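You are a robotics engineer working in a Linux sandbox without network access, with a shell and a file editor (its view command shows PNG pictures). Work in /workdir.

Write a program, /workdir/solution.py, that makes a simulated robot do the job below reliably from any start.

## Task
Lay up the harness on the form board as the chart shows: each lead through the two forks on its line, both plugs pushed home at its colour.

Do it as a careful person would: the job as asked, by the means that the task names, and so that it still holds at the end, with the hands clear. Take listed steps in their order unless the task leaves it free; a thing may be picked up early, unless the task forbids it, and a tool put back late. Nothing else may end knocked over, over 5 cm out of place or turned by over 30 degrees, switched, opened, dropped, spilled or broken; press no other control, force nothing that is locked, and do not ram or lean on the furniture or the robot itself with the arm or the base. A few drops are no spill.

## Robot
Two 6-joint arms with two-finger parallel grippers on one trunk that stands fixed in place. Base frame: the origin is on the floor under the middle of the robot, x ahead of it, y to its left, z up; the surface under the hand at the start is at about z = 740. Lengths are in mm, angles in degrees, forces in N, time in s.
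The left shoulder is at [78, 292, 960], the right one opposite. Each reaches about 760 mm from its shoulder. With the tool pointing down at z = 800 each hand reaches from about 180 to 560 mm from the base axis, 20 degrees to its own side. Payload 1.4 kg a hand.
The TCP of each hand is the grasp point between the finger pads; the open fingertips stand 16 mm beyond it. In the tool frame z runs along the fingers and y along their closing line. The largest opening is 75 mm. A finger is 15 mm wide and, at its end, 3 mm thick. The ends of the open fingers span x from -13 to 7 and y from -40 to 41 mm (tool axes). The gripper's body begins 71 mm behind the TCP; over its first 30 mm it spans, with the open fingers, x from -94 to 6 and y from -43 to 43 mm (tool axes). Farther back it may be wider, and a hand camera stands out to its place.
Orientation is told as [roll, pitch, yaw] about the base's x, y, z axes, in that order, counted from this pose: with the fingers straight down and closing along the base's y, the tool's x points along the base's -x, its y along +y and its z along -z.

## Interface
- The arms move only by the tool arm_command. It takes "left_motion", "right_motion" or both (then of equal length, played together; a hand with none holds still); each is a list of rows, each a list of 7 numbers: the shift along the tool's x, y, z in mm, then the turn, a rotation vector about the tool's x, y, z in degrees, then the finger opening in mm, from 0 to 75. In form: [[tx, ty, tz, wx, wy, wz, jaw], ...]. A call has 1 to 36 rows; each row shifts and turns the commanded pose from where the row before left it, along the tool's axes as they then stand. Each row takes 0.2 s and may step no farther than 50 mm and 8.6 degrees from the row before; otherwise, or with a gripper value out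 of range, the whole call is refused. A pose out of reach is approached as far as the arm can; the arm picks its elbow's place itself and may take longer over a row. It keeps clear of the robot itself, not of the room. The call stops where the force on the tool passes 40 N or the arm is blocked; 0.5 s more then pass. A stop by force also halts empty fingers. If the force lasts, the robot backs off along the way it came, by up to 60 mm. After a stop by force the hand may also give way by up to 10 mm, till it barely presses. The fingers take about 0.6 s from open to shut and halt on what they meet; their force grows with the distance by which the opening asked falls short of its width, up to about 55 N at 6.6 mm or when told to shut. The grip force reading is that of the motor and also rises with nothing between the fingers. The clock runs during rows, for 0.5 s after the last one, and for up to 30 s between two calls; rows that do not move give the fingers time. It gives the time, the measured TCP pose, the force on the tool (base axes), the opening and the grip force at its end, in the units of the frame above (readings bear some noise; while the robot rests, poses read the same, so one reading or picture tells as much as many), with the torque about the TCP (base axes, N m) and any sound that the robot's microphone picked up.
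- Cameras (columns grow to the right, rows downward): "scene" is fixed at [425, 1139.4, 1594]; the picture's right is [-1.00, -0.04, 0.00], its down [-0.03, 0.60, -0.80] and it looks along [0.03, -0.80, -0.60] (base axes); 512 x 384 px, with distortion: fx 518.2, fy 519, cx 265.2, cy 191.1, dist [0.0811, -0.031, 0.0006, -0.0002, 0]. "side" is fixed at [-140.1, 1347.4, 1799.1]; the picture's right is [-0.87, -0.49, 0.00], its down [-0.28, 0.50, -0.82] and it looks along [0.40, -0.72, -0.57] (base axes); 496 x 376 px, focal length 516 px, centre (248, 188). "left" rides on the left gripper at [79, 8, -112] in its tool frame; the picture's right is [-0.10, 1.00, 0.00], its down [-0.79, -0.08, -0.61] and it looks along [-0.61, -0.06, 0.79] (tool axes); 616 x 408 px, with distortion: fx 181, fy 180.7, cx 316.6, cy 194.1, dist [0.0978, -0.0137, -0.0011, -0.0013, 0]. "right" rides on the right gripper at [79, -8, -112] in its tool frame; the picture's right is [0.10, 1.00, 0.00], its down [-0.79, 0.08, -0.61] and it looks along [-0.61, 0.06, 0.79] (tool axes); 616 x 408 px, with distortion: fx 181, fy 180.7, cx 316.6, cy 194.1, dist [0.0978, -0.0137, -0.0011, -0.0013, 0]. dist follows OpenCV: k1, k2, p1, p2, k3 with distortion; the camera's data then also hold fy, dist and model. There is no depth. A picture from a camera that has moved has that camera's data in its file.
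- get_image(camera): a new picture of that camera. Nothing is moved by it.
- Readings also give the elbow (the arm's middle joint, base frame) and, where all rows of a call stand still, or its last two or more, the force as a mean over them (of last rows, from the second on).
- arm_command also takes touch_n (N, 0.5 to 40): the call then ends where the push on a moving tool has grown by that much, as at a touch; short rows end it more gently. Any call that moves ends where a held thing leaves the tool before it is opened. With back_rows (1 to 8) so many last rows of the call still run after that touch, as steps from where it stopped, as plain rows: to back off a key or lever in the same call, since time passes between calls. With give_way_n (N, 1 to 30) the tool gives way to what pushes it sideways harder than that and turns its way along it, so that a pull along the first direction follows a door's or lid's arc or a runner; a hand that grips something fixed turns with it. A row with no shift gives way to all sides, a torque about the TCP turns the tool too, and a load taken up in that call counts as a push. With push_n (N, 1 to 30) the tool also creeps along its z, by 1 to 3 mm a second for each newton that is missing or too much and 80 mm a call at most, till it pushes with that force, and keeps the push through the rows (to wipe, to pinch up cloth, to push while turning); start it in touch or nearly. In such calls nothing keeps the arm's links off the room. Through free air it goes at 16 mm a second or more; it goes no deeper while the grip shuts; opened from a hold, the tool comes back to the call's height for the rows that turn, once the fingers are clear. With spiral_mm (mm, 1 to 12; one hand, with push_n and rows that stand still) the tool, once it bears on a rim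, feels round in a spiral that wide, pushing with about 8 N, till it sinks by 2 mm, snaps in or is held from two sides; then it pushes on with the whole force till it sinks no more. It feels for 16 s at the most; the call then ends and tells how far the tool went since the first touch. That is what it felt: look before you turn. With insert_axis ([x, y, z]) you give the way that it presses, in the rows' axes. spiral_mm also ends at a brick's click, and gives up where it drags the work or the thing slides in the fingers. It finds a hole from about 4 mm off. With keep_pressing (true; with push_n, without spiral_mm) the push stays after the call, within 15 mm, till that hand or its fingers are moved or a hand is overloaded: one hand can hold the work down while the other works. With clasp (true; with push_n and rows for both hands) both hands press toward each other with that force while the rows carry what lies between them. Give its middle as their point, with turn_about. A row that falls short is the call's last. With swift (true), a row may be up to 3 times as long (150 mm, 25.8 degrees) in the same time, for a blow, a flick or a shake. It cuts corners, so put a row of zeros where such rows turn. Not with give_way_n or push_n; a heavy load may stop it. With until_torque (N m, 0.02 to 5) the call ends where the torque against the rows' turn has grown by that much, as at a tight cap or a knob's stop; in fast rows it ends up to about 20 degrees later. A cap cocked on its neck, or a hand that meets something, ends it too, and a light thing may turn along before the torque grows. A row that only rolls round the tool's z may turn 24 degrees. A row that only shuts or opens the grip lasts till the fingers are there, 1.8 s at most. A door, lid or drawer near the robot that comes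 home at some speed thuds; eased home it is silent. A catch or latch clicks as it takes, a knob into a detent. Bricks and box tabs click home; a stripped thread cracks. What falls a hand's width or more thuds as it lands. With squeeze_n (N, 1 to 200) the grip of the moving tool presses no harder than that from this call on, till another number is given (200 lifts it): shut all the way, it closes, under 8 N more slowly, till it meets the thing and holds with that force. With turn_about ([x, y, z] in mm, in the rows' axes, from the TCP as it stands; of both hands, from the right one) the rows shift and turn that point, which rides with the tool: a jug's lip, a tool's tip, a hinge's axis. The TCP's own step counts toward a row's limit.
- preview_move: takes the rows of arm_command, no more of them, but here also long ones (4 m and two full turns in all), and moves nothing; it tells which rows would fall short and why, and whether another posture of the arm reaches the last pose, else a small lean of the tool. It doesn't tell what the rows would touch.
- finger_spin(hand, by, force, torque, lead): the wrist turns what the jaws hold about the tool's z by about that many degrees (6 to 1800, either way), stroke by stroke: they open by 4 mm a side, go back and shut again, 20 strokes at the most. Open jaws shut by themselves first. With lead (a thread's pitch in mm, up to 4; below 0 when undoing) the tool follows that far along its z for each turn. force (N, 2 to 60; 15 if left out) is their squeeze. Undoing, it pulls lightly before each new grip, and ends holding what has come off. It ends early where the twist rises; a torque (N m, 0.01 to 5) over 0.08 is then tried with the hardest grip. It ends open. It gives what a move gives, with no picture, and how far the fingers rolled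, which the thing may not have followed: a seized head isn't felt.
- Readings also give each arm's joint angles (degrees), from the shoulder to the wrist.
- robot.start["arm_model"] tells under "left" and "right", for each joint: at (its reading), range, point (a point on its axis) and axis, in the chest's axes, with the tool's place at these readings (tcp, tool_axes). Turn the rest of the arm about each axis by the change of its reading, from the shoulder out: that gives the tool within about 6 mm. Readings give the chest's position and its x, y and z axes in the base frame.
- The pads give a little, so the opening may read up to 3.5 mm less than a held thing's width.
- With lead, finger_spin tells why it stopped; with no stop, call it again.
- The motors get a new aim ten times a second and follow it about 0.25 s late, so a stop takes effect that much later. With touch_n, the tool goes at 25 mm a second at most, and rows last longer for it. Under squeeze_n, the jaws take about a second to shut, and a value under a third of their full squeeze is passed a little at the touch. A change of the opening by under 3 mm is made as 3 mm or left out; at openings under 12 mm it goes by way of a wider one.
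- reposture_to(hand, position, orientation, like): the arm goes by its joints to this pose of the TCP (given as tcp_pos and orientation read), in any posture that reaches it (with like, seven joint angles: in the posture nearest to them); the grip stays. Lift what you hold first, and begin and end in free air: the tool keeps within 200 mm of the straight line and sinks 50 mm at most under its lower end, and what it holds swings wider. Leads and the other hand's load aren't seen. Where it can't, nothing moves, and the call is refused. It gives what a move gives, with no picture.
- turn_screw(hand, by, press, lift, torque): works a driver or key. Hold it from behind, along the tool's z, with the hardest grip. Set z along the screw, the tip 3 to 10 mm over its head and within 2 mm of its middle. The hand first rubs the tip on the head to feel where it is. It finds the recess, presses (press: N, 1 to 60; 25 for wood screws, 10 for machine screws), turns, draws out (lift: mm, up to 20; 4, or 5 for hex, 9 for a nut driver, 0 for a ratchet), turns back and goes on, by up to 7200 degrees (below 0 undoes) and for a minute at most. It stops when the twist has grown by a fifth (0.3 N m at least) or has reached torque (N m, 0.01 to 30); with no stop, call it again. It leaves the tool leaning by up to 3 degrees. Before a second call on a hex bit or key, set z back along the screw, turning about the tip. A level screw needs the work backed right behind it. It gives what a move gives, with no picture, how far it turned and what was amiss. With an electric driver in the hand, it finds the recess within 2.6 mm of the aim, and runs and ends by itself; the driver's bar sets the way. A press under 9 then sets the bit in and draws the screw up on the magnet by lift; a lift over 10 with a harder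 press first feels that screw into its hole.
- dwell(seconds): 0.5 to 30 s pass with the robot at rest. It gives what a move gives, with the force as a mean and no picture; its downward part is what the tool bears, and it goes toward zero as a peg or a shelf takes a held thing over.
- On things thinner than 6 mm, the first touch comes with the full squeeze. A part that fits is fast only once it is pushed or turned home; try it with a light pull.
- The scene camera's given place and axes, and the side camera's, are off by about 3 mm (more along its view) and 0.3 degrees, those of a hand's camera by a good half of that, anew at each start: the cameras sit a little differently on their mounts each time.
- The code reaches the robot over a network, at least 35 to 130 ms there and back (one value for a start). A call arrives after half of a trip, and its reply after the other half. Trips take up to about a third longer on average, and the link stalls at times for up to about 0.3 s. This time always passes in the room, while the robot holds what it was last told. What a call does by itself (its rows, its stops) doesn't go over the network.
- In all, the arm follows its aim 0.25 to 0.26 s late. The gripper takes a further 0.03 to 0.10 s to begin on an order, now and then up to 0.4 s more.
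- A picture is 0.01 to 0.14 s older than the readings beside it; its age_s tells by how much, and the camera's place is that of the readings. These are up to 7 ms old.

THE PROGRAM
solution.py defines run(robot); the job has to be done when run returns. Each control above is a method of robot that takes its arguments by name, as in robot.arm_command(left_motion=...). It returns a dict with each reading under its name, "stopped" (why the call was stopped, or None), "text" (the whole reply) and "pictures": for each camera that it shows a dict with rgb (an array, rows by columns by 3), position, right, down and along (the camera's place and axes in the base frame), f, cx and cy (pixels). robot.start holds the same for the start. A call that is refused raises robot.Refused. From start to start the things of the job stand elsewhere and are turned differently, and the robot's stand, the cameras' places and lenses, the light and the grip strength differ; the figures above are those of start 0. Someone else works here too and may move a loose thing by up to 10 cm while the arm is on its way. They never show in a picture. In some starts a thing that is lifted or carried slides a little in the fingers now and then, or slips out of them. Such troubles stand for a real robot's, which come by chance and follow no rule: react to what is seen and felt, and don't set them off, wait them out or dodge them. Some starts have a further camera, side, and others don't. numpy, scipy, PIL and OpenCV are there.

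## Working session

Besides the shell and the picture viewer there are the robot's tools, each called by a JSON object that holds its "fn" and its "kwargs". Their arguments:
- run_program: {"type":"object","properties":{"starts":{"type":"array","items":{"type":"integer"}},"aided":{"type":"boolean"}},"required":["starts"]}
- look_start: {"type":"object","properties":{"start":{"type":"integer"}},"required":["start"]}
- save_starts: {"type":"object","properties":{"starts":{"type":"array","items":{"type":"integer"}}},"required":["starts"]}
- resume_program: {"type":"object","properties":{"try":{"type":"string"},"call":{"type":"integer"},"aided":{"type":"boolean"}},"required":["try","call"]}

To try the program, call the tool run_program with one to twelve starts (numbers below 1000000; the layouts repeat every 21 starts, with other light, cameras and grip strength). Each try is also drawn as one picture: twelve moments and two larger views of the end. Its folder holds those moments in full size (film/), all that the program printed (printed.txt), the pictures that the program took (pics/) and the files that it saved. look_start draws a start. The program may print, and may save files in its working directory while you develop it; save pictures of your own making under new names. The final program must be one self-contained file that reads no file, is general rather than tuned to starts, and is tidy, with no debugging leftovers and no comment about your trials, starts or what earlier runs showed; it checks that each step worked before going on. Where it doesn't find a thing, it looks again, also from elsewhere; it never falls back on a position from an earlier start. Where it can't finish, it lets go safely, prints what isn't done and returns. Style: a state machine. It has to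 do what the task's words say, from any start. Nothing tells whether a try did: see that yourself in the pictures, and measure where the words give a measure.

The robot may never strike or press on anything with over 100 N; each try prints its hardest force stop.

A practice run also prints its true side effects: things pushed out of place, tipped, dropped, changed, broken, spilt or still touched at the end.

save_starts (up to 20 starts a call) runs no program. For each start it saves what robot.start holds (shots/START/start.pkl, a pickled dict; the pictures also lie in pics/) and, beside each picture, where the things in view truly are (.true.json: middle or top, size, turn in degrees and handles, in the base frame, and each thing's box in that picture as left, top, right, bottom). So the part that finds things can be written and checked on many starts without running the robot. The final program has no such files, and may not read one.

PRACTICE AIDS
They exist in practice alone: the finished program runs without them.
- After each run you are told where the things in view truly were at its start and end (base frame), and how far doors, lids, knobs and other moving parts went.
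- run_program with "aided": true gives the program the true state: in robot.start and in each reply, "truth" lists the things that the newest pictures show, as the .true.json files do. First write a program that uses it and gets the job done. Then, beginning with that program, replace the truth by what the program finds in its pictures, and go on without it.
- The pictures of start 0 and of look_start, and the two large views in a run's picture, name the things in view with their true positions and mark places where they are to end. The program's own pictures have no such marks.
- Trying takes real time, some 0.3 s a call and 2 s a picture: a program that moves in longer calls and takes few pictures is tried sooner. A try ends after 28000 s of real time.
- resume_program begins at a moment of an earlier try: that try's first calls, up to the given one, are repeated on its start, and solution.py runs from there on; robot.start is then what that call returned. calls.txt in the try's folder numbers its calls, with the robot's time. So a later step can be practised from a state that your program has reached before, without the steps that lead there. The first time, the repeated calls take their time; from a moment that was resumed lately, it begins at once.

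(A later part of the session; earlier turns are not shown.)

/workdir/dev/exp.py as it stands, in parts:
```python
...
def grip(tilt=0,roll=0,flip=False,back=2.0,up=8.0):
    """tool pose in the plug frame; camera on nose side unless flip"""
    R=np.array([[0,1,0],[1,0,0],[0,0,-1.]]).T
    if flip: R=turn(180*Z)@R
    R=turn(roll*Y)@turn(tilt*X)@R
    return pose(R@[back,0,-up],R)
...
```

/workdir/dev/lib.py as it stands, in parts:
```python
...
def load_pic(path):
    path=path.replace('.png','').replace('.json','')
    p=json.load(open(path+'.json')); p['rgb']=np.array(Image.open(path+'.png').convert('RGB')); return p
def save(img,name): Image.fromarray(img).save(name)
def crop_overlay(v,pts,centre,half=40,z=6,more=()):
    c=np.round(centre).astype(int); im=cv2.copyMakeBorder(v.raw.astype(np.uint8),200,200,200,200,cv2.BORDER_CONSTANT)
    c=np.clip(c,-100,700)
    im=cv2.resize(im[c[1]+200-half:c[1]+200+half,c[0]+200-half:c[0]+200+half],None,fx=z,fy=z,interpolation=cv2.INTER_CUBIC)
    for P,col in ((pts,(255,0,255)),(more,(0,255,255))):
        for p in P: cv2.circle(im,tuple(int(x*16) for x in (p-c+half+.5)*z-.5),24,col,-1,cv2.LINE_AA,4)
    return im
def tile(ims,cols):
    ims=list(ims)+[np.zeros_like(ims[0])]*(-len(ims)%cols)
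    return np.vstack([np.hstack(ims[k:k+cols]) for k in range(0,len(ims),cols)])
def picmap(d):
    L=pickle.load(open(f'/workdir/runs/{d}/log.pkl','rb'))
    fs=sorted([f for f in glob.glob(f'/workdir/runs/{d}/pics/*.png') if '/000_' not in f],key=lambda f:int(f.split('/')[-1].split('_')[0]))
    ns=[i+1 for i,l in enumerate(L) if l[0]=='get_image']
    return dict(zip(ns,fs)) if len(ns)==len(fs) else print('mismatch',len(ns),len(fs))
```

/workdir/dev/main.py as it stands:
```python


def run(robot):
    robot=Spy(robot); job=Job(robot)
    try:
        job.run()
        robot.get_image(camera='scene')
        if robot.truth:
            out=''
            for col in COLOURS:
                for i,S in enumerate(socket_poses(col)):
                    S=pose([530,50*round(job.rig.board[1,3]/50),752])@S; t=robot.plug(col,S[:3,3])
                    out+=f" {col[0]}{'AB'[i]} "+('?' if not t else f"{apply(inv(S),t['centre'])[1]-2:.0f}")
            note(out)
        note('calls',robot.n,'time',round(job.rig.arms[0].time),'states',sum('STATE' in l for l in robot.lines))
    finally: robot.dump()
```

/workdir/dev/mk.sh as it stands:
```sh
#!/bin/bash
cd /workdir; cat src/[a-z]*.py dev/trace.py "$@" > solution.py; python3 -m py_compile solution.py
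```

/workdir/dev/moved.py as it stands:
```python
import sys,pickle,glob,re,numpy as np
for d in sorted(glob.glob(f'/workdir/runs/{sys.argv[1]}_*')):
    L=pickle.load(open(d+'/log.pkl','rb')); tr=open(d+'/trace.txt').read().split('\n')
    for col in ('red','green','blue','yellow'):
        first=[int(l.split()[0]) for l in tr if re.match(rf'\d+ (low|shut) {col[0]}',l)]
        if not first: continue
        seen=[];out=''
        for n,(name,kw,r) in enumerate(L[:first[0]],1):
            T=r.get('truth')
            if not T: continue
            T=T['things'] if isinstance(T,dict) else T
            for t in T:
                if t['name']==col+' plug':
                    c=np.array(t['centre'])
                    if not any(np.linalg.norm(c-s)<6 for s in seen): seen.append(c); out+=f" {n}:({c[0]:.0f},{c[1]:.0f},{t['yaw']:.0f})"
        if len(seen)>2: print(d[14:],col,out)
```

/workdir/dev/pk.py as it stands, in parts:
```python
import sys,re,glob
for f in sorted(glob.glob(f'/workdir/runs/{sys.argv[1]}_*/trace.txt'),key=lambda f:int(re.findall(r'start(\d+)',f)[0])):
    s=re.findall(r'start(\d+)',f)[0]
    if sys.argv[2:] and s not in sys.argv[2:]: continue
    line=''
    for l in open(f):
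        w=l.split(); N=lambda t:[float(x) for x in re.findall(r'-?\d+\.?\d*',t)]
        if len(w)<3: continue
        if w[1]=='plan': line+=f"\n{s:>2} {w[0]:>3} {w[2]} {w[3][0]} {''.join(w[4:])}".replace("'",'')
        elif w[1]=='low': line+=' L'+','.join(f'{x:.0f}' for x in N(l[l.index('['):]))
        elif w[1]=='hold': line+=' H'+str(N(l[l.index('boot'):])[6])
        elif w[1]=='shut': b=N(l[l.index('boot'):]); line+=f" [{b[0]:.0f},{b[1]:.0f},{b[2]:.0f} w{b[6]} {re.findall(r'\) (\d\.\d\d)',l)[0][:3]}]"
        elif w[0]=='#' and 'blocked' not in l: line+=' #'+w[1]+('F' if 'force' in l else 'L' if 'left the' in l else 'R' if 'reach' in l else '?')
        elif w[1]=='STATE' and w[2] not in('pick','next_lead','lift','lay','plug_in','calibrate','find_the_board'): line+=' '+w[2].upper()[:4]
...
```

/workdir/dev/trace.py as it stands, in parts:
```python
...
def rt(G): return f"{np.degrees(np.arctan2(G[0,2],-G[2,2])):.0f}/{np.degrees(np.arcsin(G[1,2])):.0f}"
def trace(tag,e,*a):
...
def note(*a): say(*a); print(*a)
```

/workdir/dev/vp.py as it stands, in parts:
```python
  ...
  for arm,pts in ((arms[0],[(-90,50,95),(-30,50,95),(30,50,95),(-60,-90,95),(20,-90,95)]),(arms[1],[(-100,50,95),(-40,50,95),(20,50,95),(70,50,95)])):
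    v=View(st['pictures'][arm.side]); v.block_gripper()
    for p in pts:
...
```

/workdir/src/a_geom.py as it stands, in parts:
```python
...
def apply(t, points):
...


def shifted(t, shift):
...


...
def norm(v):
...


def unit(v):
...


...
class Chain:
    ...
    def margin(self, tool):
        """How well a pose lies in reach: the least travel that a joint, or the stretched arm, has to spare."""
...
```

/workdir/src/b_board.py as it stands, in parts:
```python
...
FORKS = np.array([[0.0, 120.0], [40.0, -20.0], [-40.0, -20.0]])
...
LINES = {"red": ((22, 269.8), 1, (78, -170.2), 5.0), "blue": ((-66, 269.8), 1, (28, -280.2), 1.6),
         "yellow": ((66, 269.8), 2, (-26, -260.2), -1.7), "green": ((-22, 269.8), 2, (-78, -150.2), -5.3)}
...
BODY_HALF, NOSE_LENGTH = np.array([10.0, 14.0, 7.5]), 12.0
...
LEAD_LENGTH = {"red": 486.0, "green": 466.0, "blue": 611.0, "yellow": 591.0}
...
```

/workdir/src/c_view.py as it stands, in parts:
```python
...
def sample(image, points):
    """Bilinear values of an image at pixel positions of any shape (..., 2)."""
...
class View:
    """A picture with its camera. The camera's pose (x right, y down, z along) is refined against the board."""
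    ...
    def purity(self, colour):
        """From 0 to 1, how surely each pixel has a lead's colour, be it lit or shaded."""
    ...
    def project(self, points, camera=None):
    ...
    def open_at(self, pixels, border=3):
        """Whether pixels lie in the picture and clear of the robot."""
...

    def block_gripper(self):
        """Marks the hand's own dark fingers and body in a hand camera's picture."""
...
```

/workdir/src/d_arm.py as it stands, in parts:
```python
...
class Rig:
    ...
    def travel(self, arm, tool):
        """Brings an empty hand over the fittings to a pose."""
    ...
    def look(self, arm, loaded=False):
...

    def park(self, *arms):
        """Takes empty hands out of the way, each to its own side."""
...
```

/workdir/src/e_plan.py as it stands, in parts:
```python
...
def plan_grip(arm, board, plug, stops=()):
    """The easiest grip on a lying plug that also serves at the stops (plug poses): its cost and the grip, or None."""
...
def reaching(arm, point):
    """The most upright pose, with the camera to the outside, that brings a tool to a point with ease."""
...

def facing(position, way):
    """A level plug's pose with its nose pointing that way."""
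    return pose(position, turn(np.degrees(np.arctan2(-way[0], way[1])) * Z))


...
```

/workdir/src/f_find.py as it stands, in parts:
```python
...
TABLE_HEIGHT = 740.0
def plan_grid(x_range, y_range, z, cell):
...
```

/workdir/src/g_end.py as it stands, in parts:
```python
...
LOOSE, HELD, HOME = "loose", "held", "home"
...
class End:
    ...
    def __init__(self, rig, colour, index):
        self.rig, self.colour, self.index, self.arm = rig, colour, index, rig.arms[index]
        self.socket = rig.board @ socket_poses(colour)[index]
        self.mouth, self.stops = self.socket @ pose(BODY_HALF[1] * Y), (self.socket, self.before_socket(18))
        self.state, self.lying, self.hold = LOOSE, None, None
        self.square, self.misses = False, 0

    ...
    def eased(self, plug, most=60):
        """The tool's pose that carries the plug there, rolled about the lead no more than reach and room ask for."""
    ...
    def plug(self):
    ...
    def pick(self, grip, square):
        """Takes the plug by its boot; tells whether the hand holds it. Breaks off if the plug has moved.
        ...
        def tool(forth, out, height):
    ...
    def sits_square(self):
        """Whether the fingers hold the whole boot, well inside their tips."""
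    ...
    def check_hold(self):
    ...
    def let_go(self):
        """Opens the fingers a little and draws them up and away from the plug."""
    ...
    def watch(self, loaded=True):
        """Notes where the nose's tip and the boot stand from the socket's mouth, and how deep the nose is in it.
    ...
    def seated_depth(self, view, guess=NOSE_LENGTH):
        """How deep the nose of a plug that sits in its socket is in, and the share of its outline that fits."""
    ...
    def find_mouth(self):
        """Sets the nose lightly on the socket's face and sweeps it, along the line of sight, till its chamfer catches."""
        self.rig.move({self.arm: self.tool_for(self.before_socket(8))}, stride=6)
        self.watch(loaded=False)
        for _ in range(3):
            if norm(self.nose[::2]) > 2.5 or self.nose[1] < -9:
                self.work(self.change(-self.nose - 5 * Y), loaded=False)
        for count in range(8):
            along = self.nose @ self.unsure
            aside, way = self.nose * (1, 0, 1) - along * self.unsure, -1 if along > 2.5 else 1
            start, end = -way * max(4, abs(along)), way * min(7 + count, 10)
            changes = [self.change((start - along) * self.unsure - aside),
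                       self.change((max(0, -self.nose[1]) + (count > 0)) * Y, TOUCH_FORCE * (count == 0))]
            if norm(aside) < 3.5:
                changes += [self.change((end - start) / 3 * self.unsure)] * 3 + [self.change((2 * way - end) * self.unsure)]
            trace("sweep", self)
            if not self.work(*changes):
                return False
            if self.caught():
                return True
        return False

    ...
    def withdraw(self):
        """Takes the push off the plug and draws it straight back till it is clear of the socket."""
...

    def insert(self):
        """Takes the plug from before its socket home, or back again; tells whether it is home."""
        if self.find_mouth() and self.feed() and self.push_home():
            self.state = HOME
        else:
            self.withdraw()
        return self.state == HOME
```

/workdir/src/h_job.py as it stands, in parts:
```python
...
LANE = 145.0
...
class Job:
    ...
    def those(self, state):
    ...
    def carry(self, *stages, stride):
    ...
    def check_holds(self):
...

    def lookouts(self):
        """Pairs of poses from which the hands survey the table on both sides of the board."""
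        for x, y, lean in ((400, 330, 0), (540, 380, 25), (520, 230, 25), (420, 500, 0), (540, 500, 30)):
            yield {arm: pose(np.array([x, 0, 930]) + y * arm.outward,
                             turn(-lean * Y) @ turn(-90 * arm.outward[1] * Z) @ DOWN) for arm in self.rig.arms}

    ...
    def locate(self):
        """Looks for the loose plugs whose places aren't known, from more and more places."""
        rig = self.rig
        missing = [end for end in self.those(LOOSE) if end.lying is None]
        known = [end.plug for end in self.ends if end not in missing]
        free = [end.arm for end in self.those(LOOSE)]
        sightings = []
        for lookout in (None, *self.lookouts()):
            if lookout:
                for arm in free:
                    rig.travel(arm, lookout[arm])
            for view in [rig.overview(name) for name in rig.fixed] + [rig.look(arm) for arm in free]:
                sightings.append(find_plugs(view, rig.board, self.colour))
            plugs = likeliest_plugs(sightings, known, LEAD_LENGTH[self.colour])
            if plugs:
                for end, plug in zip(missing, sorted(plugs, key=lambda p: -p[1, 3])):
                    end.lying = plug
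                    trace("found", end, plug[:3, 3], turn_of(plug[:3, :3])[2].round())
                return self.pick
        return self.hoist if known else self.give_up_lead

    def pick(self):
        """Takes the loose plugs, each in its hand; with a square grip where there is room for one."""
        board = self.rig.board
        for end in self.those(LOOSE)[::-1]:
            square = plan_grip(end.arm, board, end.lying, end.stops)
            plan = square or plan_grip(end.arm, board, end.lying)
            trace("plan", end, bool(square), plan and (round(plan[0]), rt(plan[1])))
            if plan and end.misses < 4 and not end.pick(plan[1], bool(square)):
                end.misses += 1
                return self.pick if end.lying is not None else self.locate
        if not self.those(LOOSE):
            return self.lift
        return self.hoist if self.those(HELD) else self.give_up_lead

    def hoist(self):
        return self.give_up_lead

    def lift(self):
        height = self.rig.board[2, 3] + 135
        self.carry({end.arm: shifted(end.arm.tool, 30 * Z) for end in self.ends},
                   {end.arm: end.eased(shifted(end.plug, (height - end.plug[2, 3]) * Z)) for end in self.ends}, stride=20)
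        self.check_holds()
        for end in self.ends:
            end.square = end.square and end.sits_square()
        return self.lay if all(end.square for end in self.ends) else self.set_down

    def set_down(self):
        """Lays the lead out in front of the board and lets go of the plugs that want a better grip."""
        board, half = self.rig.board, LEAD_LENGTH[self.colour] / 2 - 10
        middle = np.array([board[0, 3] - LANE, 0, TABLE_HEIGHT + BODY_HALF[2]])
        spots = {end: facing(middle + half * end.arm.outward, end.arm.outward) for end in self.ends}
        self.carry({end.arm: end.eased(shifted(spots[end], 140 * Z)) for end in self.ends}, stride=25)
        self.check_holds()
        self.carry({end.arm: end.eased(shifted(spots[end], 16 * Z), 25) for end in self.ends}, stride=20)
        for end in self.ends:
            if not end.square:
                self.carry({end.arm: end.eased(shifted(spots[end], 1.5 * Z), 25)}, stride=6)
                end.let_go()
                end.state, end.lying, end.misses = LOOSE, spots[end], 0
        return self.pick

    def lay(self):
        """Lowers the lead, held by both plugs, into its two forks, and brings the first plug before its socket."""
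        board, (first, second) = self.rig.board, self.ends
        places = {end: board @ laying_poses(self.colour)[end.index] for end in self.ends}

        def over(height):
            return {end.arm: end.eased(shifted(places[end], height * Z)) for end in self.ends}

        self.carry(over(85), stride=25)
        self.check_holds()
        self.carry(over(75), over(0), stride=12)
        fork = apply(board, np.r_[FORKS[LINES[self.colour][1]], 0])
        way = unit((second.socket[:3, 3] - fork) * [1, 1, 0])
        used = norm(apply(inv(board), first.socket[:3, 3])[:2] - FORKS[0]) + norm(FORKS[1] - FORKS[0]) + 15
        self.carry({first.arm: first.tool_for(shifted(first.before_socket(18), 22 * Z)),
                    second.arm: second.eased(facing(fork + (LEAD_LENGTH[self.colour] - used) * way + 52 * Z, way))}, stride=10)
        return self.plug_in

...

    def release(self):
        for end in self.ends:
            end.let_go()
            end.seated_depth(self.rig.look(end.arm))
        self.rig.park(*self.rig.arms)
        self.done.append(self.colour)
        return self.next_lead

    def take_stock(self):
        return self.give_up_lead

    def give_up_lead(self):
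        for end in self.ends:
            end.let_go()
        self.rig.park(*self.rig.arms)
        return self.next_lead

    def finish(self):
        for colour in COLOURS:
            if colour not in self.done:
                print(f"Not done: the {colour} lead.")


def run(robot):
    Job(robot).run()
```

```bash
cd /workdir; python3 - <<'E'
p='src/f_find.py'; s=open(p).read()
s=s.rstrip('\n')+'''


def fork_passage(views, board, colour, fork):
    """Where a lead passes a fork, as several views agree: how surely (0 to 1), how far aside and how high."""
    places = plan_grid((-60, 61), (2, 80), 0, 2.0)[..., [0, 2, 1]].reshape(-1, 3)
    ways = unit([(x, 1, z) for x in (-0.8, -0.4, 0, 0.4, 0.8) for z in (-0.4, 0, 0.4)])
    pieces = ways[:, None] * np.linspace(-12, 12, 7)[:, None]
    points = apply(board, np.r_[fork, 0] + places[:, None, None] + pieces)
    total, count = 0, 0
    for view in views:
        pixels = view.project(points)
        seen = view.open_at(pixels)
        total, count = total + np.sum(seen * sample(view.purity(colour), pixels), -1), count + np.sum(seen, -1)
    worth = (total / np.maximum(count, 18)).max(1)
    x, _, z = places[worth.argmax()]
    return worth.max(), x, z


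'''
open(p,'w').write(s)
p='src/g_end.py'; s=open(p).read()
s=s.replace("""        self.state, self.lying, self.hold = LOOSE, None, None
""","""        self.state, self.lying, self.hold, self.berth = LOOSE, None, None, None
""")
open(p,'w').write(s)
p='src/h_job.py'; s=open(p).read()
a=s.index("    def pick(self):"); b=s.index("    def lay(self):")
s=s[:a]+'''    def pick(self):
        """Takes the loose plugs, each in its hand; with a square grip where there is room for one."""
        board = self.rig.board
        for end in self.those(LOOSE)[::-1]:
            square = plan_grip(end.arm, board, end.lying, end.stops)
            plan = square or plan_grip(end.arm, board, end.lying)
            trace("plan", end, bool(square), plan and (round(plan[0]), rt(plan[1])))
            end.berth = end.lying if square else None
            if plan and end.misses < 4 and not end.pick(plan[1], bool(square)):
                end.misses += 1
                return self.pick if end.lying is not None else self.locate
        if not self.those(LOOSE):
            return self.lift
        return self.hoist if self.those(HELD) else self.give_up_lead

    def hoist(self):
        """Lifts the lead by its one held plug till it hangs free, and pays it out in front of the board."""
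        (held,), (free,) = self.those(HELD), self.those(LOOSE)
        rig, arm, length = self.rig, held.arm, LEAD_LENGTH[self.colour]
        rig.park(free.arm)
        start = arm.tool[:3, 3] + 90 * Z
        foot = start - length / 2 * arm.outward if free.lying is None else free.lying[:3, 3]
        hanging, clear = TABLE_HEIGHT + length - 10, TABLE_HEIGHT + length + 90
        over = within_reach(arm, np.r_[foot[:2], hanging])
        landing = self.lane_spot(held, 130 - length / 2)[:3, 3] * (1, 1, 0)
        rise = [start + (over - start) * (1 - np.cos(a), 1 - np.cos(a), np.sin(a)) for a in np.radians((25, 50, 70, 90))]
        self.carry({arm: shifted(arm.tool, 40 * Z)}, *[{arm: reaching(arm, point)} for point in rise], stride=18)
        trace("hang", held)
        self.carry(*[{arm: reaching(arm, point)} for point in (within_reach(arm, np.r_[over[:2], clear]), landing + clear * Z)], stride=10)
        trace("hang", held)
        self.check_holds()
        spot = self.lane_spot(held, 100 + length / 2)
        touch, low = landing + hanging * Z, spot[:3, 3] + 120 * Z
        self.carry(*[{arm: reaching(arm, touch + (low - touch) * share)} for share in np.linspace(0, 1, 6)], stride=14)
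        self.check_holds()
        free.lying, free.misses = None, 0
        self.put_down({held: spot})
        return self.locate

    def lift(self):
        height = self.rig.board[2, 3] + 135
        self.carry({end.arm: shifted(end.arm.tool, 30 * Z) for end in self.ends},
                   {end.arm: end.eased(shifted(end.plug, (height - end.plug[2, 3]) * Z)) for end in self.ends}, stride=20)
        self.check_holds()
        for end in self.ends:
            end.square = end.square and end.sits_square()
        return self.lay if all(end.square for end in self.ends) else self.set_down

    def set_down(self):
        """Lays the lead out where its plugs can be gripped squarely: back where it lay, or in front of the board."""
        length, spots = LEAD_LENGTH[self.colour], {end: end.berth for end in self.ends}
        first, second = spots.values()
        if first is None or second is None or abs(norm((first - second)[:3, 3]) - length + 20) > 30:
            spots = {end: self.lane_spot(end, length / 2 - 10) for end in self.ends}
        self.carry({end.arm: end.eased(shifted(spots[end], 140 * Z)) for end in self.ends}, stride=25)
        self.check_holds()
        self.put_down(spots)
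        return self.pick

'''+s[b:]
s=s.replace('''    def lookouts(self):''','''    def lane_spot(self, end, out):
        """Where a plug lies in front of the board, so far out to its hand's side."""
        middle = np.array([self.rig.board[0, 3] - LANE, 0, TABLE_HEIGHT + BODY_HALF[2]])
        return facing(middle + out * end.arm.outward, end.arm.outward)

    def put_down(self, spots):
        """Lowers the held plugs to their spots and lets go of those that want a better grip."""
        self.carry({end.arm: end.eased(shifted(spot, 16 * Z), 25) for end, spot in spots.items()}, stride=20)
        for end, spot in spots.items():
            if not end.square:
                self.carry({end.arm: end.eased(shifted(spot, 1.5 * Z), 25)}, stride=6)
                end.let_go()
                end.state, end.lying, end.misses = LOOSE, spot, 0

    def lookouts(self):''')
a=s.index("    def release(self):"); b=s.index("    def give_up_lead(self):")
s=s[:a]+'''    def release(self):
        for end in self.ends:
            end.let_go()
            end.seated_depth(self.rig.look(end.arm))
        self.rig.park(self.rig.arms[1])
        return self.inspect

    def inspect(self):
        """Looks from several places whether the lead runs through both its forks."""
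        rig, arm, views = self.rig, self.rig.arms[0], []
        for x, y in ((-60, 90), (30, 90), (45, -40), (-55, -40)):
            rig.travel(arm, reaching(arm, apply(rig.board, (x, y, 100))))
            views.append(rig.look(arm))
            trace("survey", self.ends[0], views[-1], self.ends[0].socket, 0.0)
        for fork in FORKS[[0, LINES[self.colour][1]]]:
            trace("fork", self.ends[0], np.round(fork_passage(views, rig.board, self.colour, fork), 2).tolist())
        rig.park(arm)
        self.done.append(self.colour)
        return self.next_lead

    def take_stock(self):
        """After a setback, sees what the hands still hold and starts the lead afresh."""
        for end in self.those(HOME):
            end.unplug()
        for end in self.those(HELD):
            end.check_hold()
        for end in self.those(LOOSE):
            end.let_go()
        return self.locate if self.those(LOOSE) else self.lift

'''+s[b:]
s=s.replace("""        for _ in range(3):
            if not end.check_hold():
                raise Setback
            if end.insert():
                return self.plug_in if self.those(HELD) else self.release
        return self.give_up_lead""","""        for _ in range(3):
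            if not end.check_hold():
                break
            if end.insert():
                return self.plug_in if self.those(HELD) else self.release
        end.square = False
        return self.take_stock""")
s=s.replace("""        missing = [end for end in self.those(LOOSE) if end.lying is None]
""","""        missing = [end for end in self.those(LOOSE) if end.lying is None]
        if not missing:
            return self.pick
""")
s=s.replace("return self.hoist if known else self.give_up_lead","return self.hoist if self.those(HELD) else self.give_up_lead")
open(p,'w').write(s)
p='src/e_plan.py'; s=open(p).read()
s=s.replace('''def facing(position, way):''','''def within_reach(arm, point):
    """The point itself, or the nearest one at its height that the arm reaches."""
    for share in np.arange(1, 0.3, -0.025):
        nearer = point + (arm.chain.base - point) * (1 - share, 1 - share, 0)
        if arm.chain.margin(reaching(arm, nearer)) > 9:
            break
    return nearer


def facing(position, way):''')
open(p,'w').write(s)
p='src/g_end.py'; s=open(p).read()
s=s.replace('''    def insert(self):''','''    def unplug(self):
        """Draws a plug that is home, and still in the fingers, out of its socket."""
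        self.state = HELD
        self.watch()
        self.withdraw()

    def insert(self):''')
open(p,'w').write(s)
E
cat >> dev/main.py <<'E'
E
python3 - <<'E'
p='/workdir/dev/main.py'; s=open(p).read()
s=s.replace("        note('calls'","        note(' '.join(l.split(' ',2)[2].replace(', ',',') for l in robot.lines if ' fork ' in l))\n        note('calls'")
open(p,'w').write(s)
E
bash dev/mk.sh dev/main.py
```

```text
(no output)
```

{"fn": "run_program", "kwargs": {"starts": [1,3,5,18], "aided": true}}

```text
start 1: the program ran to its end; ended at 816 s after 581 calls; force stops 0; side effects: none; picture: runs/027_start1/film.png
truly, at the start (base frame, mm): red lead middle [360.0, 209.0, 743.0]; red plug middle [366.0, 454.0, 747.0], turned -1.0 degrees; red plug middle [354.0, -36.0, 747.0], turned 179.0 degrees; blue lead middle [660.0, -74.0, 743.0]; blue plug middle [661.0, 233.0, 747.0], turned 0.0 degrees; blue plug middle [658.0, -381.0, 747.0], turned 180.0 degrees; yellow lead middle [749.0, 187.0, 743.0]; yellow plug middle [784.0, 482.0, 747.0], turned -7.0 degrees; yellow plug middle [713.0, -108.0, 747.0], turned 173.0 degrees; green lead middle [393.0, -187.0, 743.0]; green plug middle [384.0, 48.0, 747.0], turned 2.0 degrees; green plug middle [402.0, -422.0, 747.0], turned -178.0 degrees
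truly, at the end (base frame, mm): red lead middle [543.0, 96.0, 760.0]; red plug middle [552.0, 308.0, 772.0], turned 0.0 degrees; red plug middle [608.0, -108.0, 772.0], turned -179.0 degrees; blue lead middle [528.0, 45.0, 762.0]; blue plug middle [464.0, 308.0, 772.0], turned 0.0 degrees; blue plug middle [557.0, -217.0, 773.0], turned -178.0 degrees; yellow lead middle [510.0, 70.0, 762.0]; yellow plug middle [596.0, 308.0, 772.0], turned 2.0 degrees; yellow plug middle [504.0, -198.0, 772.0], turned 180.0 degrees; green lead middle [504.0, 98.0, 762.0]; green plug middle [508.0, 308.0, 772.0], turned 0.0 degrees; green plug middle [452.0, -88.0, 772.0], turned -179.0 degrees
 rA 0 rB -0 gA 0 gB -0 bA 0 bB -1 yA 0 yB -0
rA [0.73,-6.0,4.0] rA [0.97,-4.0,8.0] gA [0.59,8.0,6.0] gA [0.83,8.0,2.0] bA [0.78,-6.0,8.0] bA [0.73,-4.0,2.0] yA [0.53,6.0,2.0] yA [1.0,-6.0,8.0]
calls 581 time 816 states 58
real 1795

start 3: the program ran to its end; ended at 365 s after 282 calls; force stops 0; side effects: none; picture: runs/027_start3/film.png
truly, at the start (base frame, mm): red lead middle [370.0, 97.0, 743.0]; red plug middle [380.0, 342.0, 747.0], turned -2.0 degrees; red plug middle [360.0, -148.0, 747.0], turned 178.0 degrees; blue lead middle [733.0, -159.0, 743.0]; blue plug middle [768.0, 145.0, 747.0], turned -6.0 degrees; blue plug middle [688.0, -460.0, 747.0], turned 177.0 degrees; yellow lead middle [690.0, 5.0, 743.0]; yellow plug middle [666.0, 299.0, 747.0], turned 7.0 degrees; yellow plug middle [765.0, -273.0, 748.0], turned -146.0 degrees; green lead middle [389.0, -286.0, 743.0]; green plug middle [385.0, -50.0, 747.0], turned 1.0 degrees; green plug middle [392.0, -521.0, 747.0], turned -179.0 degrees
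truly, at the end (base frame, mm): red lead middle [545.0, -55.0, 760.0]; red plug middle [552.0, 158.0, 772.0], turned 0.0 degrees; red plug middle [608.0, -258.0, 773.0], turned 180.0 degrees; blue lead middle [557.0, -102.0, 762.0]; blue plug middle [464.0, 158.0, 772.0], turned 0.0 degrees; blue plug middle [558.0, -368.0, 772.0], turned 180.0 degrees; yellow lead middle [581.0, 19.0, 760.0]; yellow plug middle [688.0, 239.0, 749.0], turned -42.0 degrees; yellow plug middle [719.0, -157.0, 748.0], turned -105.0 degrees; green lead middle [508.0, -49.0, 762.0]; green plug middle [508.0, 158.0, 772.0], turned 0.0 degrees; green plug middle [452.0, -238.0, 772.0], turned -180.0 degrees
Not done: the yellow lead.
 rA 0 rB -0 gA 0 gB -0 bA 0 bB -0 yA 81 yB -191
rA [0.62,-6.0,2.0] rA [0.99,-4.0,8.0] gA [0.67,6.0,4.0] gA [0.89,6.0,10.0] bA [0.53,-2.0,8.0] bA [0.99,6.0,4.0]
calls 282 time 365 states 38
real 787

start 5: the program ran to its end; ended at 689 s after 457 calls; force stops 1, the hardest at 40 N; side effects: none; picture: runs/027_start5/film.png
truly, at the start (base frame, mm): red lead middle [374.0, 105.0, 743.0]; red plug middle [384.0, 350.0, 747.0], turned -2.0 degrees; red plug middle [364.0, -140.0, 747.0], turned 178.0 degrees; blue lead middle [718.0, -138.0, 743.0]; blue plug middle [738.0, 168.0, 747.0], turned 0.0 degrees; blue plug middle [699.0, -444.0, 747.0], turned 176.0 degrees; yellow lead middle [737.0, 90.0, 744.0]; yellow plug middle [721.0, 381.0, 747.0], turned -4.0 degrees; yellow plug middle [740.0, -194.0, 747.0], turned 156.0 degrees; green lead middle [373.0, -282.0, 743.0]; green plug middle [390.0, -47.0, 747.0], turned -4.0 degrees; green plug middle [356.0, -516.0, 747.0], turned 176.0 degrees
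truly, at the end (base frame, mm): red lead middle [545.0, -55.0, 760.0]; red plug middle [552.0, 158.0, 772.0], turned 1.0 degrees; red plug middle [608.0, -258.0, 772.0], turned 179.0 degrees; blue lead middle [515.0, -101.0, 766.0]; blue plug middle [464.0, 158.0, 772.0], turned 1.0 degrees; blue plug middle [557.0, -368.0, 773.0], turned -179.0 degrees; yellow lead middle [295.0, 150.0, 699.0]; yellow plug middle [380.0, 392.0, 750.0], turned -4.0 degrees; yellow plug middle [343.0, -79.0, 751.0], turned -137.0 degrees; green lead middle [510.0, -49.0, 763.0]; green plug middle [508.0, 158.0, 772.0], turned 1.0 degrees; green plug middle [452.0, -238.0, 772.0], turned -180.0 degrees
Not done: the yellow lead.
 rA 0 rB -0 gA 0 gB -0 bA 0 bB -0 yA 234 yB -269
rA [0.63,-4.0,2.0] rA [0.99,-4.0,10.0] gA [0.67,6.0,4.0] gA [0.93,6.0,10.0] bA [0.71,-8.0,10.0] bA [0.95,-4.0,8.0]
calls 457 time 689 states 65
real 1426

start 18: the program ran to its end; ended at 574 s after 399 calls; force stops 1, the hardest at 40 N; side effects: none; picture: runs/027_start18/film.png
truly, at the start (base frame, mm): red lead middle [363.0, -11.0, 743.0]; red plug middle [378.0, 234.0, 747.0], turned -3.0 degrees; red plug middle [349.0, -255.0, 747.0], turned 177.0 degrees; blue lead middle [650.0, -308.0, 743.0]; blue plug middle [651.0, -1.0, 747.0], turned 4.0 degrees; blue plug middle [630.0, -614.0, 747.0], turned 175.0 degrees; yellow lead middle [670.0, 109.0, 743.0]; yellow plug middle [633.0, 404.0, 747.0], turned 7.0 degrees; yellow plug middle [705.0, -186.0, 747.0], turned -173.0 degrees; green lead middle [407.0, -278.0, 743.0]; green plug middle [388.0, -43.0, 747.0], turned 5.0 degrees; green plug middle [427.0, -512.0, 747.0], turned -175.0 degrees
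truly, at the end (base frame, mm): red lead middle [544.0, -54.0, 760.0]; red plug middle [552.0, 158.0, 772.0], turned 0.0 degrees; red plug middle [608.0, -258.0, 773.0], turned 180.0 degrees; blue lead middle [529.0, -105.0, 762.0]; blue plug middle [464.0, 158.0, 772.0], turned 0.0 degrees; blue plug middle [558.0, -368.0, 772.0], turned -180.0 degrees; yellow lead middle [513.0, -80.0, 764.0]; yellow plug middle [596.0, 158.0, 772.0], turned 1.0 degrees; yellow plug middle [504.0, -348.0, 772.0], turned 180.0 degrees; green lead middle [509.0, -49.0, 762.0]; green plug middle [508.0, 158.0, 772.0], turned 0.0 degrees; green plug middle [452.0, -238.0, 772.0], turned -180.0 degrees
 rA 0 rB -0 gA 0 gB -0 bA 0 bB -0 yA 0 yB -0
rA [0.62,-4.0,2.0] rA [0.99,-4.0,8.0] gA [0.66,6.0,6.0] gA [0.89,4.0,12.0] bA [0.78,-6.0,4.0] bA [0.83,-4.0,4.0] yA [0.53,12.0,2.0] yA [1.0,-8.0,8.0]
calls 399 time 574 states 52
real 1174
```

```bash
cd /workdir; python3 dev/ins.py 027; python3 dev/pk.py 027; python3 dev/moved.py 027
```

```text
 1  65 rA b3,9 w6.8 (-2,-8,-5) (0,-6,-1) S2/2.2p1 W3/3.1p1 W6/6.2p3 P27:8/8.3p2 P31!12/12.4p1
 1  82 rB b4,13 w6.1 (4,-5,-3) (2,-5,2) S-0/-0.8(0,3)p2 S2/2.8p4 W6/6.0p3 P27!11/11.7p2
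 1 146 gA b1,9 w7.2 (-2,-7,2) (1,-5,5) S2/2.5p3 W4/4.0p4 W6/6.2p3 P27!12/11.7p1
 1 160 gB b2,9 w6.8 (4,-8,-4) (0,-6,4) S-0/-0.1(-1,2)p3 S2/2.1p2 W2/1.8p2 W6/5.3p2 P27:7/7.4p2 P31:9/8.0p2 P34:9/8.8p2 (0,9,-0) (-0,9,0) (-0,9,0) (-0,-51,-3)
 1 189 gB b5,9 w6.5 (6,-0,-6) (1,-2,-0) S3/2.3p-3 W7/6.6p-2 P27!12/11.5p-1
 1 321 bA b2,9 w6.8 (-3,-8,0) (1,-4,5) S0/-1.0(1,5)p4 S0/-1.3(2,5)p3 S2/2.1p2 W6/6.1p2 P27!12/12.0p0
 1 337 bB b5,8 w6.5 (5,-16,-8) (-0,-6,-4) S-0/1.3(2,-2)p5 W4/5.9p5 P27:6/8.4p5 P31:8/10.0p5 P34:9/11.0p3 (1,9,0) (-0,9,0) (-0,8,0) (-2,-56,-2)
 1 363 bB b6,8 w6.1 (6,-0,-3) (2,-1,-4) S-0/-9.9(2,-10)p2 S1/1.4(0,-0)p4 W4/4.8p5 P27:7/8.4p4 P31:8/10.3p4 P34!11/12.9p2
 1 476 yA b2,9 w6.8 (-6,-9,-6) (0,-4,5) S2/2.4p2 W3/3.8p2 W6/6.5p3 P27:7/7.2p2 P31!12/11.7p0
 1 494 yB b2,6 w6.8 (0,-8,-1) (3,-6,2) (0,-6,7) S2/1.7p3 W2/2.0p2 W2/2.0p1 W6/5.6p1 P27:7/7.0p1 P31:8/7.6p1 P34:8/7.7p0 (1,8,-0) (1,-16,1)
 1 521 yB b3,6 w6.5 (2,-0,2) (2,-0,4) S2/1.0p6 S1/0.2(2,1)p4 S1/0.6(1,0)p-6 S2/0.6p-6 S2/0.9p-8 W3/2.3p-8 W5/4.7p-8 P27:6/5.2p-8 P31:6/4.9p-6 P34:7/5.8p0 (0,6,0) (3,-13,6)
 1 552 yB b4,7 w6.1 (9,-0,1) (1,-1,3) (-3,-3,2) (-1,-1,3) S2/0.9p2 W6/5.2p1 P27!12/12.1p0
 3  44 rA b2,10 w7.3 (-0,-8,0) S2/2.1p8 W4/3.8p5 W7/7.0p1 P27!12/11.9p2
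 3  57 rB b4,9 w7.0 (5,-12,-8) (2,-7,-3) S-0/-9.9(-4,-4)p-3 S-0/-9.9(-3,-3)p-3 S-0/-9.9(-2,-3)p-3 S1/2.0(-0,-1)p-14 W7/8.1p1 P27!12/13.7p1
 3 124 gA b2,11 w7.0 (-2,-12,1) (-1,-3,3) S2/2.2p3 W6/5.9p2 P27!12/12.1p0
 3 136 gB b2,7 w7.0 (2,-10,-2) (-0,-4,-1) S2/2.2p3 W2/2.1p-1 W3/2.3p-1 W7/7.4p-1 P27!12/11.8p0
 3 233 bA b2,8 w7.0 (-3,-6,-1) (2,-3,5) S2/2.0p4 W6/5.8p1 P27!12/12.1p0
 3 245 bB b3,9 w7.0 (3,-12,-8) (-3,-6,3) (-1,-4,-2) S2/2.2p0 W6/5.9p-2 P27!12/12.1p-1
 5  46 rA b2,9 w6.9 (-3,-10,-5) (-2,-5,0) S2/2.7p3 W6/6.1p2 P27!12/11.9p0
 5  58 rB b5,8 w6.6 (3,-13,-12) (-2,-6,-4) S2/2.4p-3 W7/7.0p0 P27!12/12.5p1
 5 137 gA b1,10 w7.2 (-2,-13,-0) (-1,-2,4) S0/-9.9(2,6)p5 S2/1.9p3 W6/6.1p2 P27!12/11.8p0
 5 151 gB b3,8 w6.9 (-1,-9,-3) S2/2.0p2 W2/2.7p1 W3/2.7p1 W7/7.7p1 P27!12/12.7p0
 5 246 bA b2,8 w6.9 (-3,-8,-4) (0,-4,6) S0/-0.0(2,3)p5 S1/0.7(1,2)p5 S2/2.4p6 W6/6.4p0 P27!12/12.2p0
 5 262 bB b3,8 w6.6 (3,-11,-7) (-1,-6,0) S2/2.0p1 W2/2.4p-3 W2/2.4p-3 W3/2.5p-2 W3/2.6p-3 (0,-3,1) (-2,-21,1)
 5 281 bB b4,8 w6.6 (0,-10,-3) (0,-10,-2) S2/1.7p-1 W6/6.1p-2 P27!12/12.2p2
18  43 rA b2,10 w6.9 (-4,-7,-8) (-0,-6,4) S2/2.3p3 W6/6.3p0 P27!12/12.0p0
18  55 rB b3,8 w7.2 (1,-14,-3) (1,-7,-0) S2/2.1p8 W2/2.1p7 W4/3.3p5 W7/7.9p0 P27!12/12.9p2
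18 139 gA b2,11 w6.9 (-4,-11,-3) (1,-4,4) S2/2.0p2 W6/5.9p-1 P27!12/12.1p0
18 151 gB b3,7 w7.2 (1,-12,-5) (1,-6,-3) S2/1.9p2 W6/6.6p0 P27!12/12.5p0
18 242 bA b3,8 w6.3 (-3,-9,-4) (3,-4,5) S0/-0.7(1,5)p5 S2/2.0p5 W6/6.2p2 P27!12/12.2p0
18 256 bB b5,11 w6.6 (-1,-12,-11) (-0,-6,-0) S2/2.5p3 W6/6.3p-4 P27!12/12.4p0
18 361 yA b2,12 w7.2 (-3,-10,-8) (0,-4,-2) S2/2.4p2 W6/6.4p1 P27!11/11.8p2
18 374 yB b4,7 w6.6 (0,-8,-4) (2,-6,-1) S2/2.5p6 W6/6.2p0 P27!12/11.2p0
 1  11 rB T (45,-35/0) L-0,-1,-0 [5,0,12 w6.1 0.8]
 1  23 rB T (50,-30/-10) L1,1,-0 [2,-1,11 w0.0 0.0]
 1  33 rB T (50,-35/0)
 1  35 rB T (50,-30/-10) L2,1,-1 [4,0,13 w6.5 0.9]
 1  43 rA T (29,0/10) L0,0,1 [4,-0,9 w6.8 1.0] H6.8 H6.5 H6.8 H6.5 H6.8 H6.1 RELE INSP LOCA
 1 113 gB T (8,-5/0) L0,2,0 [2,0,9 w6.8 0.8]
 1 124 gA T (0,0/0) L1,1,1 [2,0,8 w7.2 1.0] H7.2 H6.8 H7.2 H6.8 H7.2 H6.8 H6.5 RELE INSP LOCA
 1 217 bB T (35,-20/0) L0,-1,-1 [4,0,8 w6.8 0.9]
 1 229 bA T (51,-20/-10)
 1 232 bA T (45,20/-10) L-2,-0,-3 [7,-0,11 w5.0 0.9]
 1 246 bA T (45,20/-10) L-2,-0,-2 [6,-0,12 w5.0 1.0]
 1 255 bA T (47,20/-10) L4,-2,7 [3,-1,16 w5.4 0.9]
 1 266 bA T (44,20/-10) HOIS H6.8 H6.5 LOCA
 1 286 bA F (91,55/0)
 1 288 bA T (0,0/0) L0,-2,-0 [5,-0,8 w5.8 0.9]
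 1 301 bA T (0,0/0) L-0,-0,-1 [2,-0,9 w6.8 0.9] H6.8 H6.5 H6.8 H6.5 H6.8 H6.5 H6.1 RELE INSP LOCA
 1 400 yB F (104,-45/-20) L-1,-1,6 [5,0,14 w5.8 0.8]
 1 411 yA F (94,55/0) L-0,-0,0 [-8,0,18 w0.0 0.9]
 1 424 yA F (92,55/0) LOCA
 1 429 yA F None HOIS H5.4 H5.4 LOCA
 1 445 yB T (5,-5/0) L2,-0,-2 [3,-0,6 w6.8 0.9]
 1 454 yA T (12,10/0) L-2,-1,-3 [3,-1,9 w6.8 1.0] H6.8 H6.8 H6.8 H6.8 H6.8 H6.8 H6.5 H6.1 RELE INSP FINI
 3  11 rB T (19,-15/0) L-2,-1,0 [2,0,9 w7.0 0.9]
 3  21 rA T (19,15/0) L2,0,1 [2,-0,10 w7.3 0.9] H7.3 H7.0 H7.3 H7.0 H7.3 H7.0 RELE INSP LOCA
 3  92 gB T (13,0/0) L0,0,-0 [2,-0,7 w7.0 0.9]
 3 102 gA T (15,15/0) L0,-0,0 [2,-0,10 w7.0 0.9] H7.0 H7.0 H7.0 H7.0 H7.0 H7.0 RELE INSP LOCA
 3 168 bB F (33,-30/0) L-2,-0,8 [3,0,11 w7.0 0.9]
 3 179 bA F (130,60/-20) L2,-0,4 [6,-1,15 w4.6 0.9] H4.6 H7.0 SET_ H4.6 H7.0
 3 205 bB T (2,0/0) L0,2,1 [2,0,9 w7.0 0.9]
 3 213 bA T (0,0/0) L-2,1,-2 [2,-0,7 w7.0 1.0] H7.0 H7.0 H7.0 H7.0 H7.0 H7.0 RELE INSP LOCA
 3 275 yB F None
 3 275 yA F None GIVE FINI
 5  14 rB T (20,-20/0) L0,1,0 [4,0,8 w6.9 0.9]
 5  23 rA T (19,15/0) L-0,-1,0 [2,-0,8 w6.9 0.9] H6.9 H6.6 H6.9 H6.6 H6.9 H6.6 RELE INSP LOCA
 5  87 gB T (15,0/0) L2,-0,-1 [3,0,7 w6.9 0.9]
 5  97 gA T (11,10/0) L-0,0,-2 [2,-0,10 w7.2 1.0] H7.2 H6.0 SET_ H7.2 H6.0
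 5 117 gB T (15,0/0) L1,1,-1 [2,-0,8 w7.2 0.9] H7.2 H7.2 H7.2 H6.9 H7.2 H6.9 RELE INSP LOCA
 5 181 bB F (40,-35/0) L2,1,-1 [3,0,11 w6.9 0.9]
 5 192 bA F (91,55/0) L1,-2,4 [3,-0,16 w5.7 0.9] H5.4 H6.9 SET_ H5.4 H6.9
 5 215 bB T (5,-5/0) L0,1,1 [3,-0,8 w6.9 0.9]
 5 223 bA T (0,0/0)
 5 225 bA T (0,0/0) L0,-0,-0 [2,-0,8 w6.9 0.9] H6.9 H6.6 H6.9 H6.6 H6.9 H6.6 H6.6 RELE INSP LOCA
 5 310 yB T (38,-10/-10) L-16,-16,24 [6,3,27 w0.0 0.0]
 5 323 yB T (37,-10/-10) L-16,-17,24 [6,3,26 w0.0 0.0]
 5 334 yB T (37,-10/-10) L-15,-17,23 [6,3,27 w0.0 0.0]
 5 345 yB T (37,-10/-10) L-16,-16,26 [6,3,26 w0.0 0.0]
 5 356 yB T (37,-10/-10)
 5 356 yA F (74,30/20) L6,1,20 #366F [2,-0,11 w0.0 0.0]
 5 370 yB T (37,-10/-10)
 5 370 yA F (49,35/0) L0,0,3 [3,-1,12 w6.6 0.9] HOIS H6.6 H6.6 LOCA
 5 396 yB T (0,0/0) #397R
 5 398 yB T (0,0/0) #399R
 5 400 yB T (0,0/0) #401R
 5 402 yB T (0,0/0) #403R
 5 404 yB T (0,0/0)
 5 404 yA T (30,25/0) L-3,-1,-3 [4,-0,6 w6.3 0.9] HOIS #413R H6.3 H6.3 LOCA
 5 425 yB T (0,0/0) #426R
 5 427 yB T (0,0/0) #428R
 5 429 yB T (0,0/0) #430R
 5 431 yB T (0,0/0) #432R
 5 433 yB T (0,0/0) HOIS #434R H6.3 H6.3 LOCA
 5 446 yB T (0,0/0) #447R
 5 448 yB T (0,0/0) #449R GIVE FINI
18  11 rB T (13,-10/0) L1,2,-2 [3,0,8 w7.2 0.9]
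18  21 rA T (19,15/0) L-1,0,-0 [2,-0,10 w7.2 1.0] H7.2 H7.2 H7.2 H7.2 H6.9 H7.2 RELE INSP LOCA
18  88 gB F (44,30/0) L-3,2,-2 [3,0,10 w7.2 0.9]
18  99 gA T (15,15/0) L0,-0,-1 [2,-0,10 w6.9 0.9] H6.9 H7.2 SET_ H6.9 H7.2
18 118 gB T (0,0/0) L-0,3,-1 [3,0,7 w7.2 0.8] H6.9 H7.2 H6.9 H7.2 H6.9 H7.2 RELE INSP LOCA
18 179 bB T (44,-15/10) L64,-14,-11 #191F [1,-0,18 w0.0 0.0]
18 196 bB T (48,-20/10) L2,0,-4 [4,0,10 w6.9 0.9]
18 206 bA F None HOIS H6.6 H6.6 LOCA
18 219 bA T (0,0/0) L1,-2,2 [2,0,8 w6.9 1.0] H6.6 H6.6 H6.6 H6.6 H6.3 H6.6 RELE INSP LOCA
18 284 yB F (44,-35/0) L-1,0,-0 [4,2,17 w0.0 0.9]
18 296 yB F (39,-30/0) L9,2,-8 [5,-12,12 w0.0 0.9]
18 307 yB F (45,-35/0) L-4,2,6 [4,0,12 w6.9 0.9]
18 318 yA T (29,25/0) L-2,-1,-1 [3,-0,12 w7.2 0.9] H7.2 H6.9 SET_ H7.2 H6.9
18 341 yB T (0,0/0) L-1,1,-3 [4,1,7 w6.9 0.9] H7.2 H6.9 H7.2 H6.9 H7.2 H6.6 RELE INSP FINI
027_start5 yellow  1:(721,381,-4) 1:(740,-194,156) 190:(741,-200,159) 199:(743,-206,171) 203:(721,364,2) 203:(745,-182,179) 206:(712,312,-23) 206:(556,-32,-119) 209:(551,-36,-100) 235:(709,300,-26) 235:(497,-64,-129) 238:(536,-83,-105) 241:(716,303,-27) 241:(548,-79,-83) 242:(540,-73,-78) 245:(538,-69,-112)
```

```bash
cd /workdir; cat > dev/fk.py <<'E'
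exec(open('/workdir/dev/lib.py').read())
d=sys.argv[1]; M=picmap(d); EV=[e for e in pickle.load(open(f'/workdir/runs/{d}/ev.pkl','rb')) if e[1]=='survey' and e[2][0] in sys.argv[2]]
ims=[]
for k in range(0,len(EV),4):
    V=[]
    for n,tag,col,i,cam,tool,p,s,t,board in EV[k:k+4]:
        v=View(load_pic(M[n])); v.block_gripper(); v.camera=cam; V.append(v)
    for f,fork in enumerate(FORKS[[0,LINES[col][1]]]):
        w,x,z=fork_passage(V,board,col,fork); print(col,f,round(w,2),x,z)
        for v in (V[:2] if f==0 else V[2:]):
            ims.append(crop_overlay(v,v.project(apply(board,[[fork[0]+x,fork[1],z]])),v.project(apply(board,[*fork,15])),55,3))
save(tile(ims,4),'/workdir/tmp/m.png')
E
python3 dev/fk.py 027_start18 rgby
```

```text
red 0 0.62 -4.0 2.0
red 1 0.99 -4.0 8.0
green 0 0.66 6.0 6.0
green 1 0.89 4.0 12.0
blue 0 0.78 -6.0 4.0
blue 1 0.83 -4.0 4.0
yellow 0 0.53 12.0 2.0
yellow 1 1.0 -8.0 8.0
```

View /workdir/tmp/m.png

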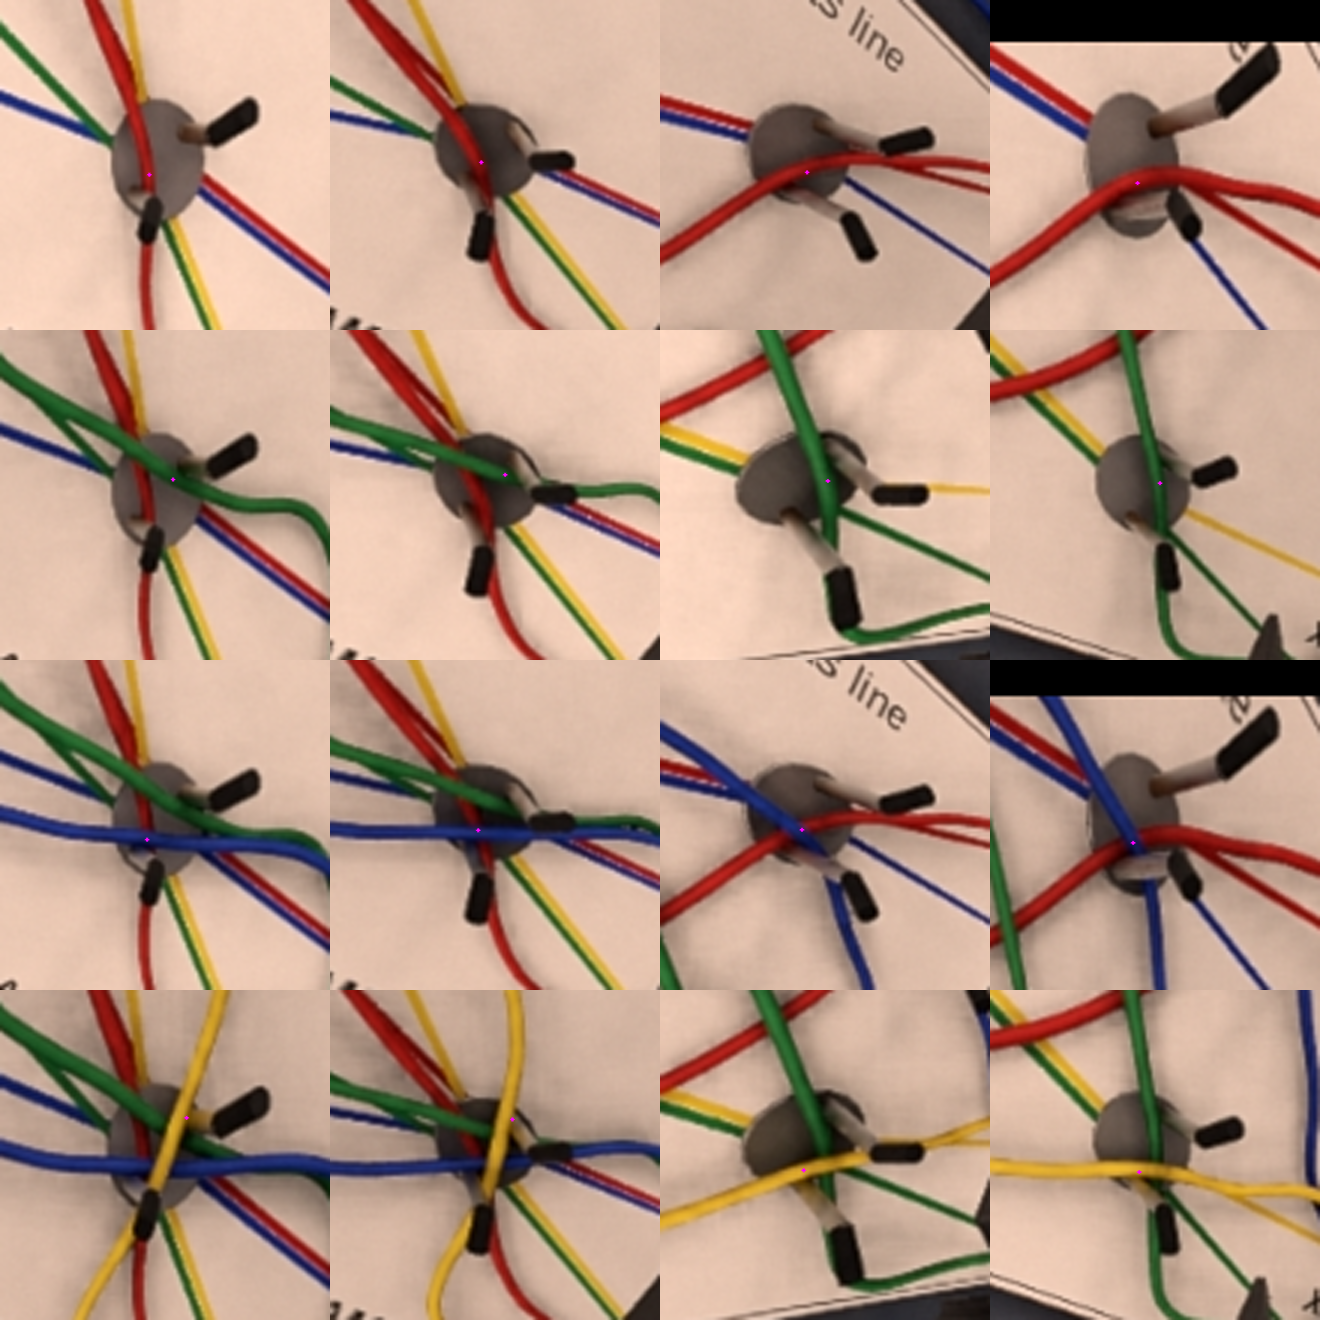

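```bash
cd /workdir; cat > dev/cross.py <<'E'
exec(open('/workdir/dev/lib.py').read())
ims=[]
for s in sys.argv[1:]:
    st=pickle.load(open(f'/workdir/shots/{s}/start.pkl','rb')); v=View(st['pictures']['scene'])
    g=plan_grid((600,840),(-640,560),743,1.0); im=sample(v.raw,v.project(g)).astype(np.uint8)[::-1,::-1].copy()
    cv2.putText(im,s,(5,20),0,0.7,(255,255,255),2); ims.append(im)
save(cv2.resize(tile(ims,2),None,fx=0.62,fy=0.62,interpolation=cv2.INTER_AREA),'/workdir/tmp/m.png')
E
python3 dev/cross.py 0 1 2 3 4 5 6 7 8 9 10 11 12 13 14 15 16 17 18 19
```

```text
(no output)
```

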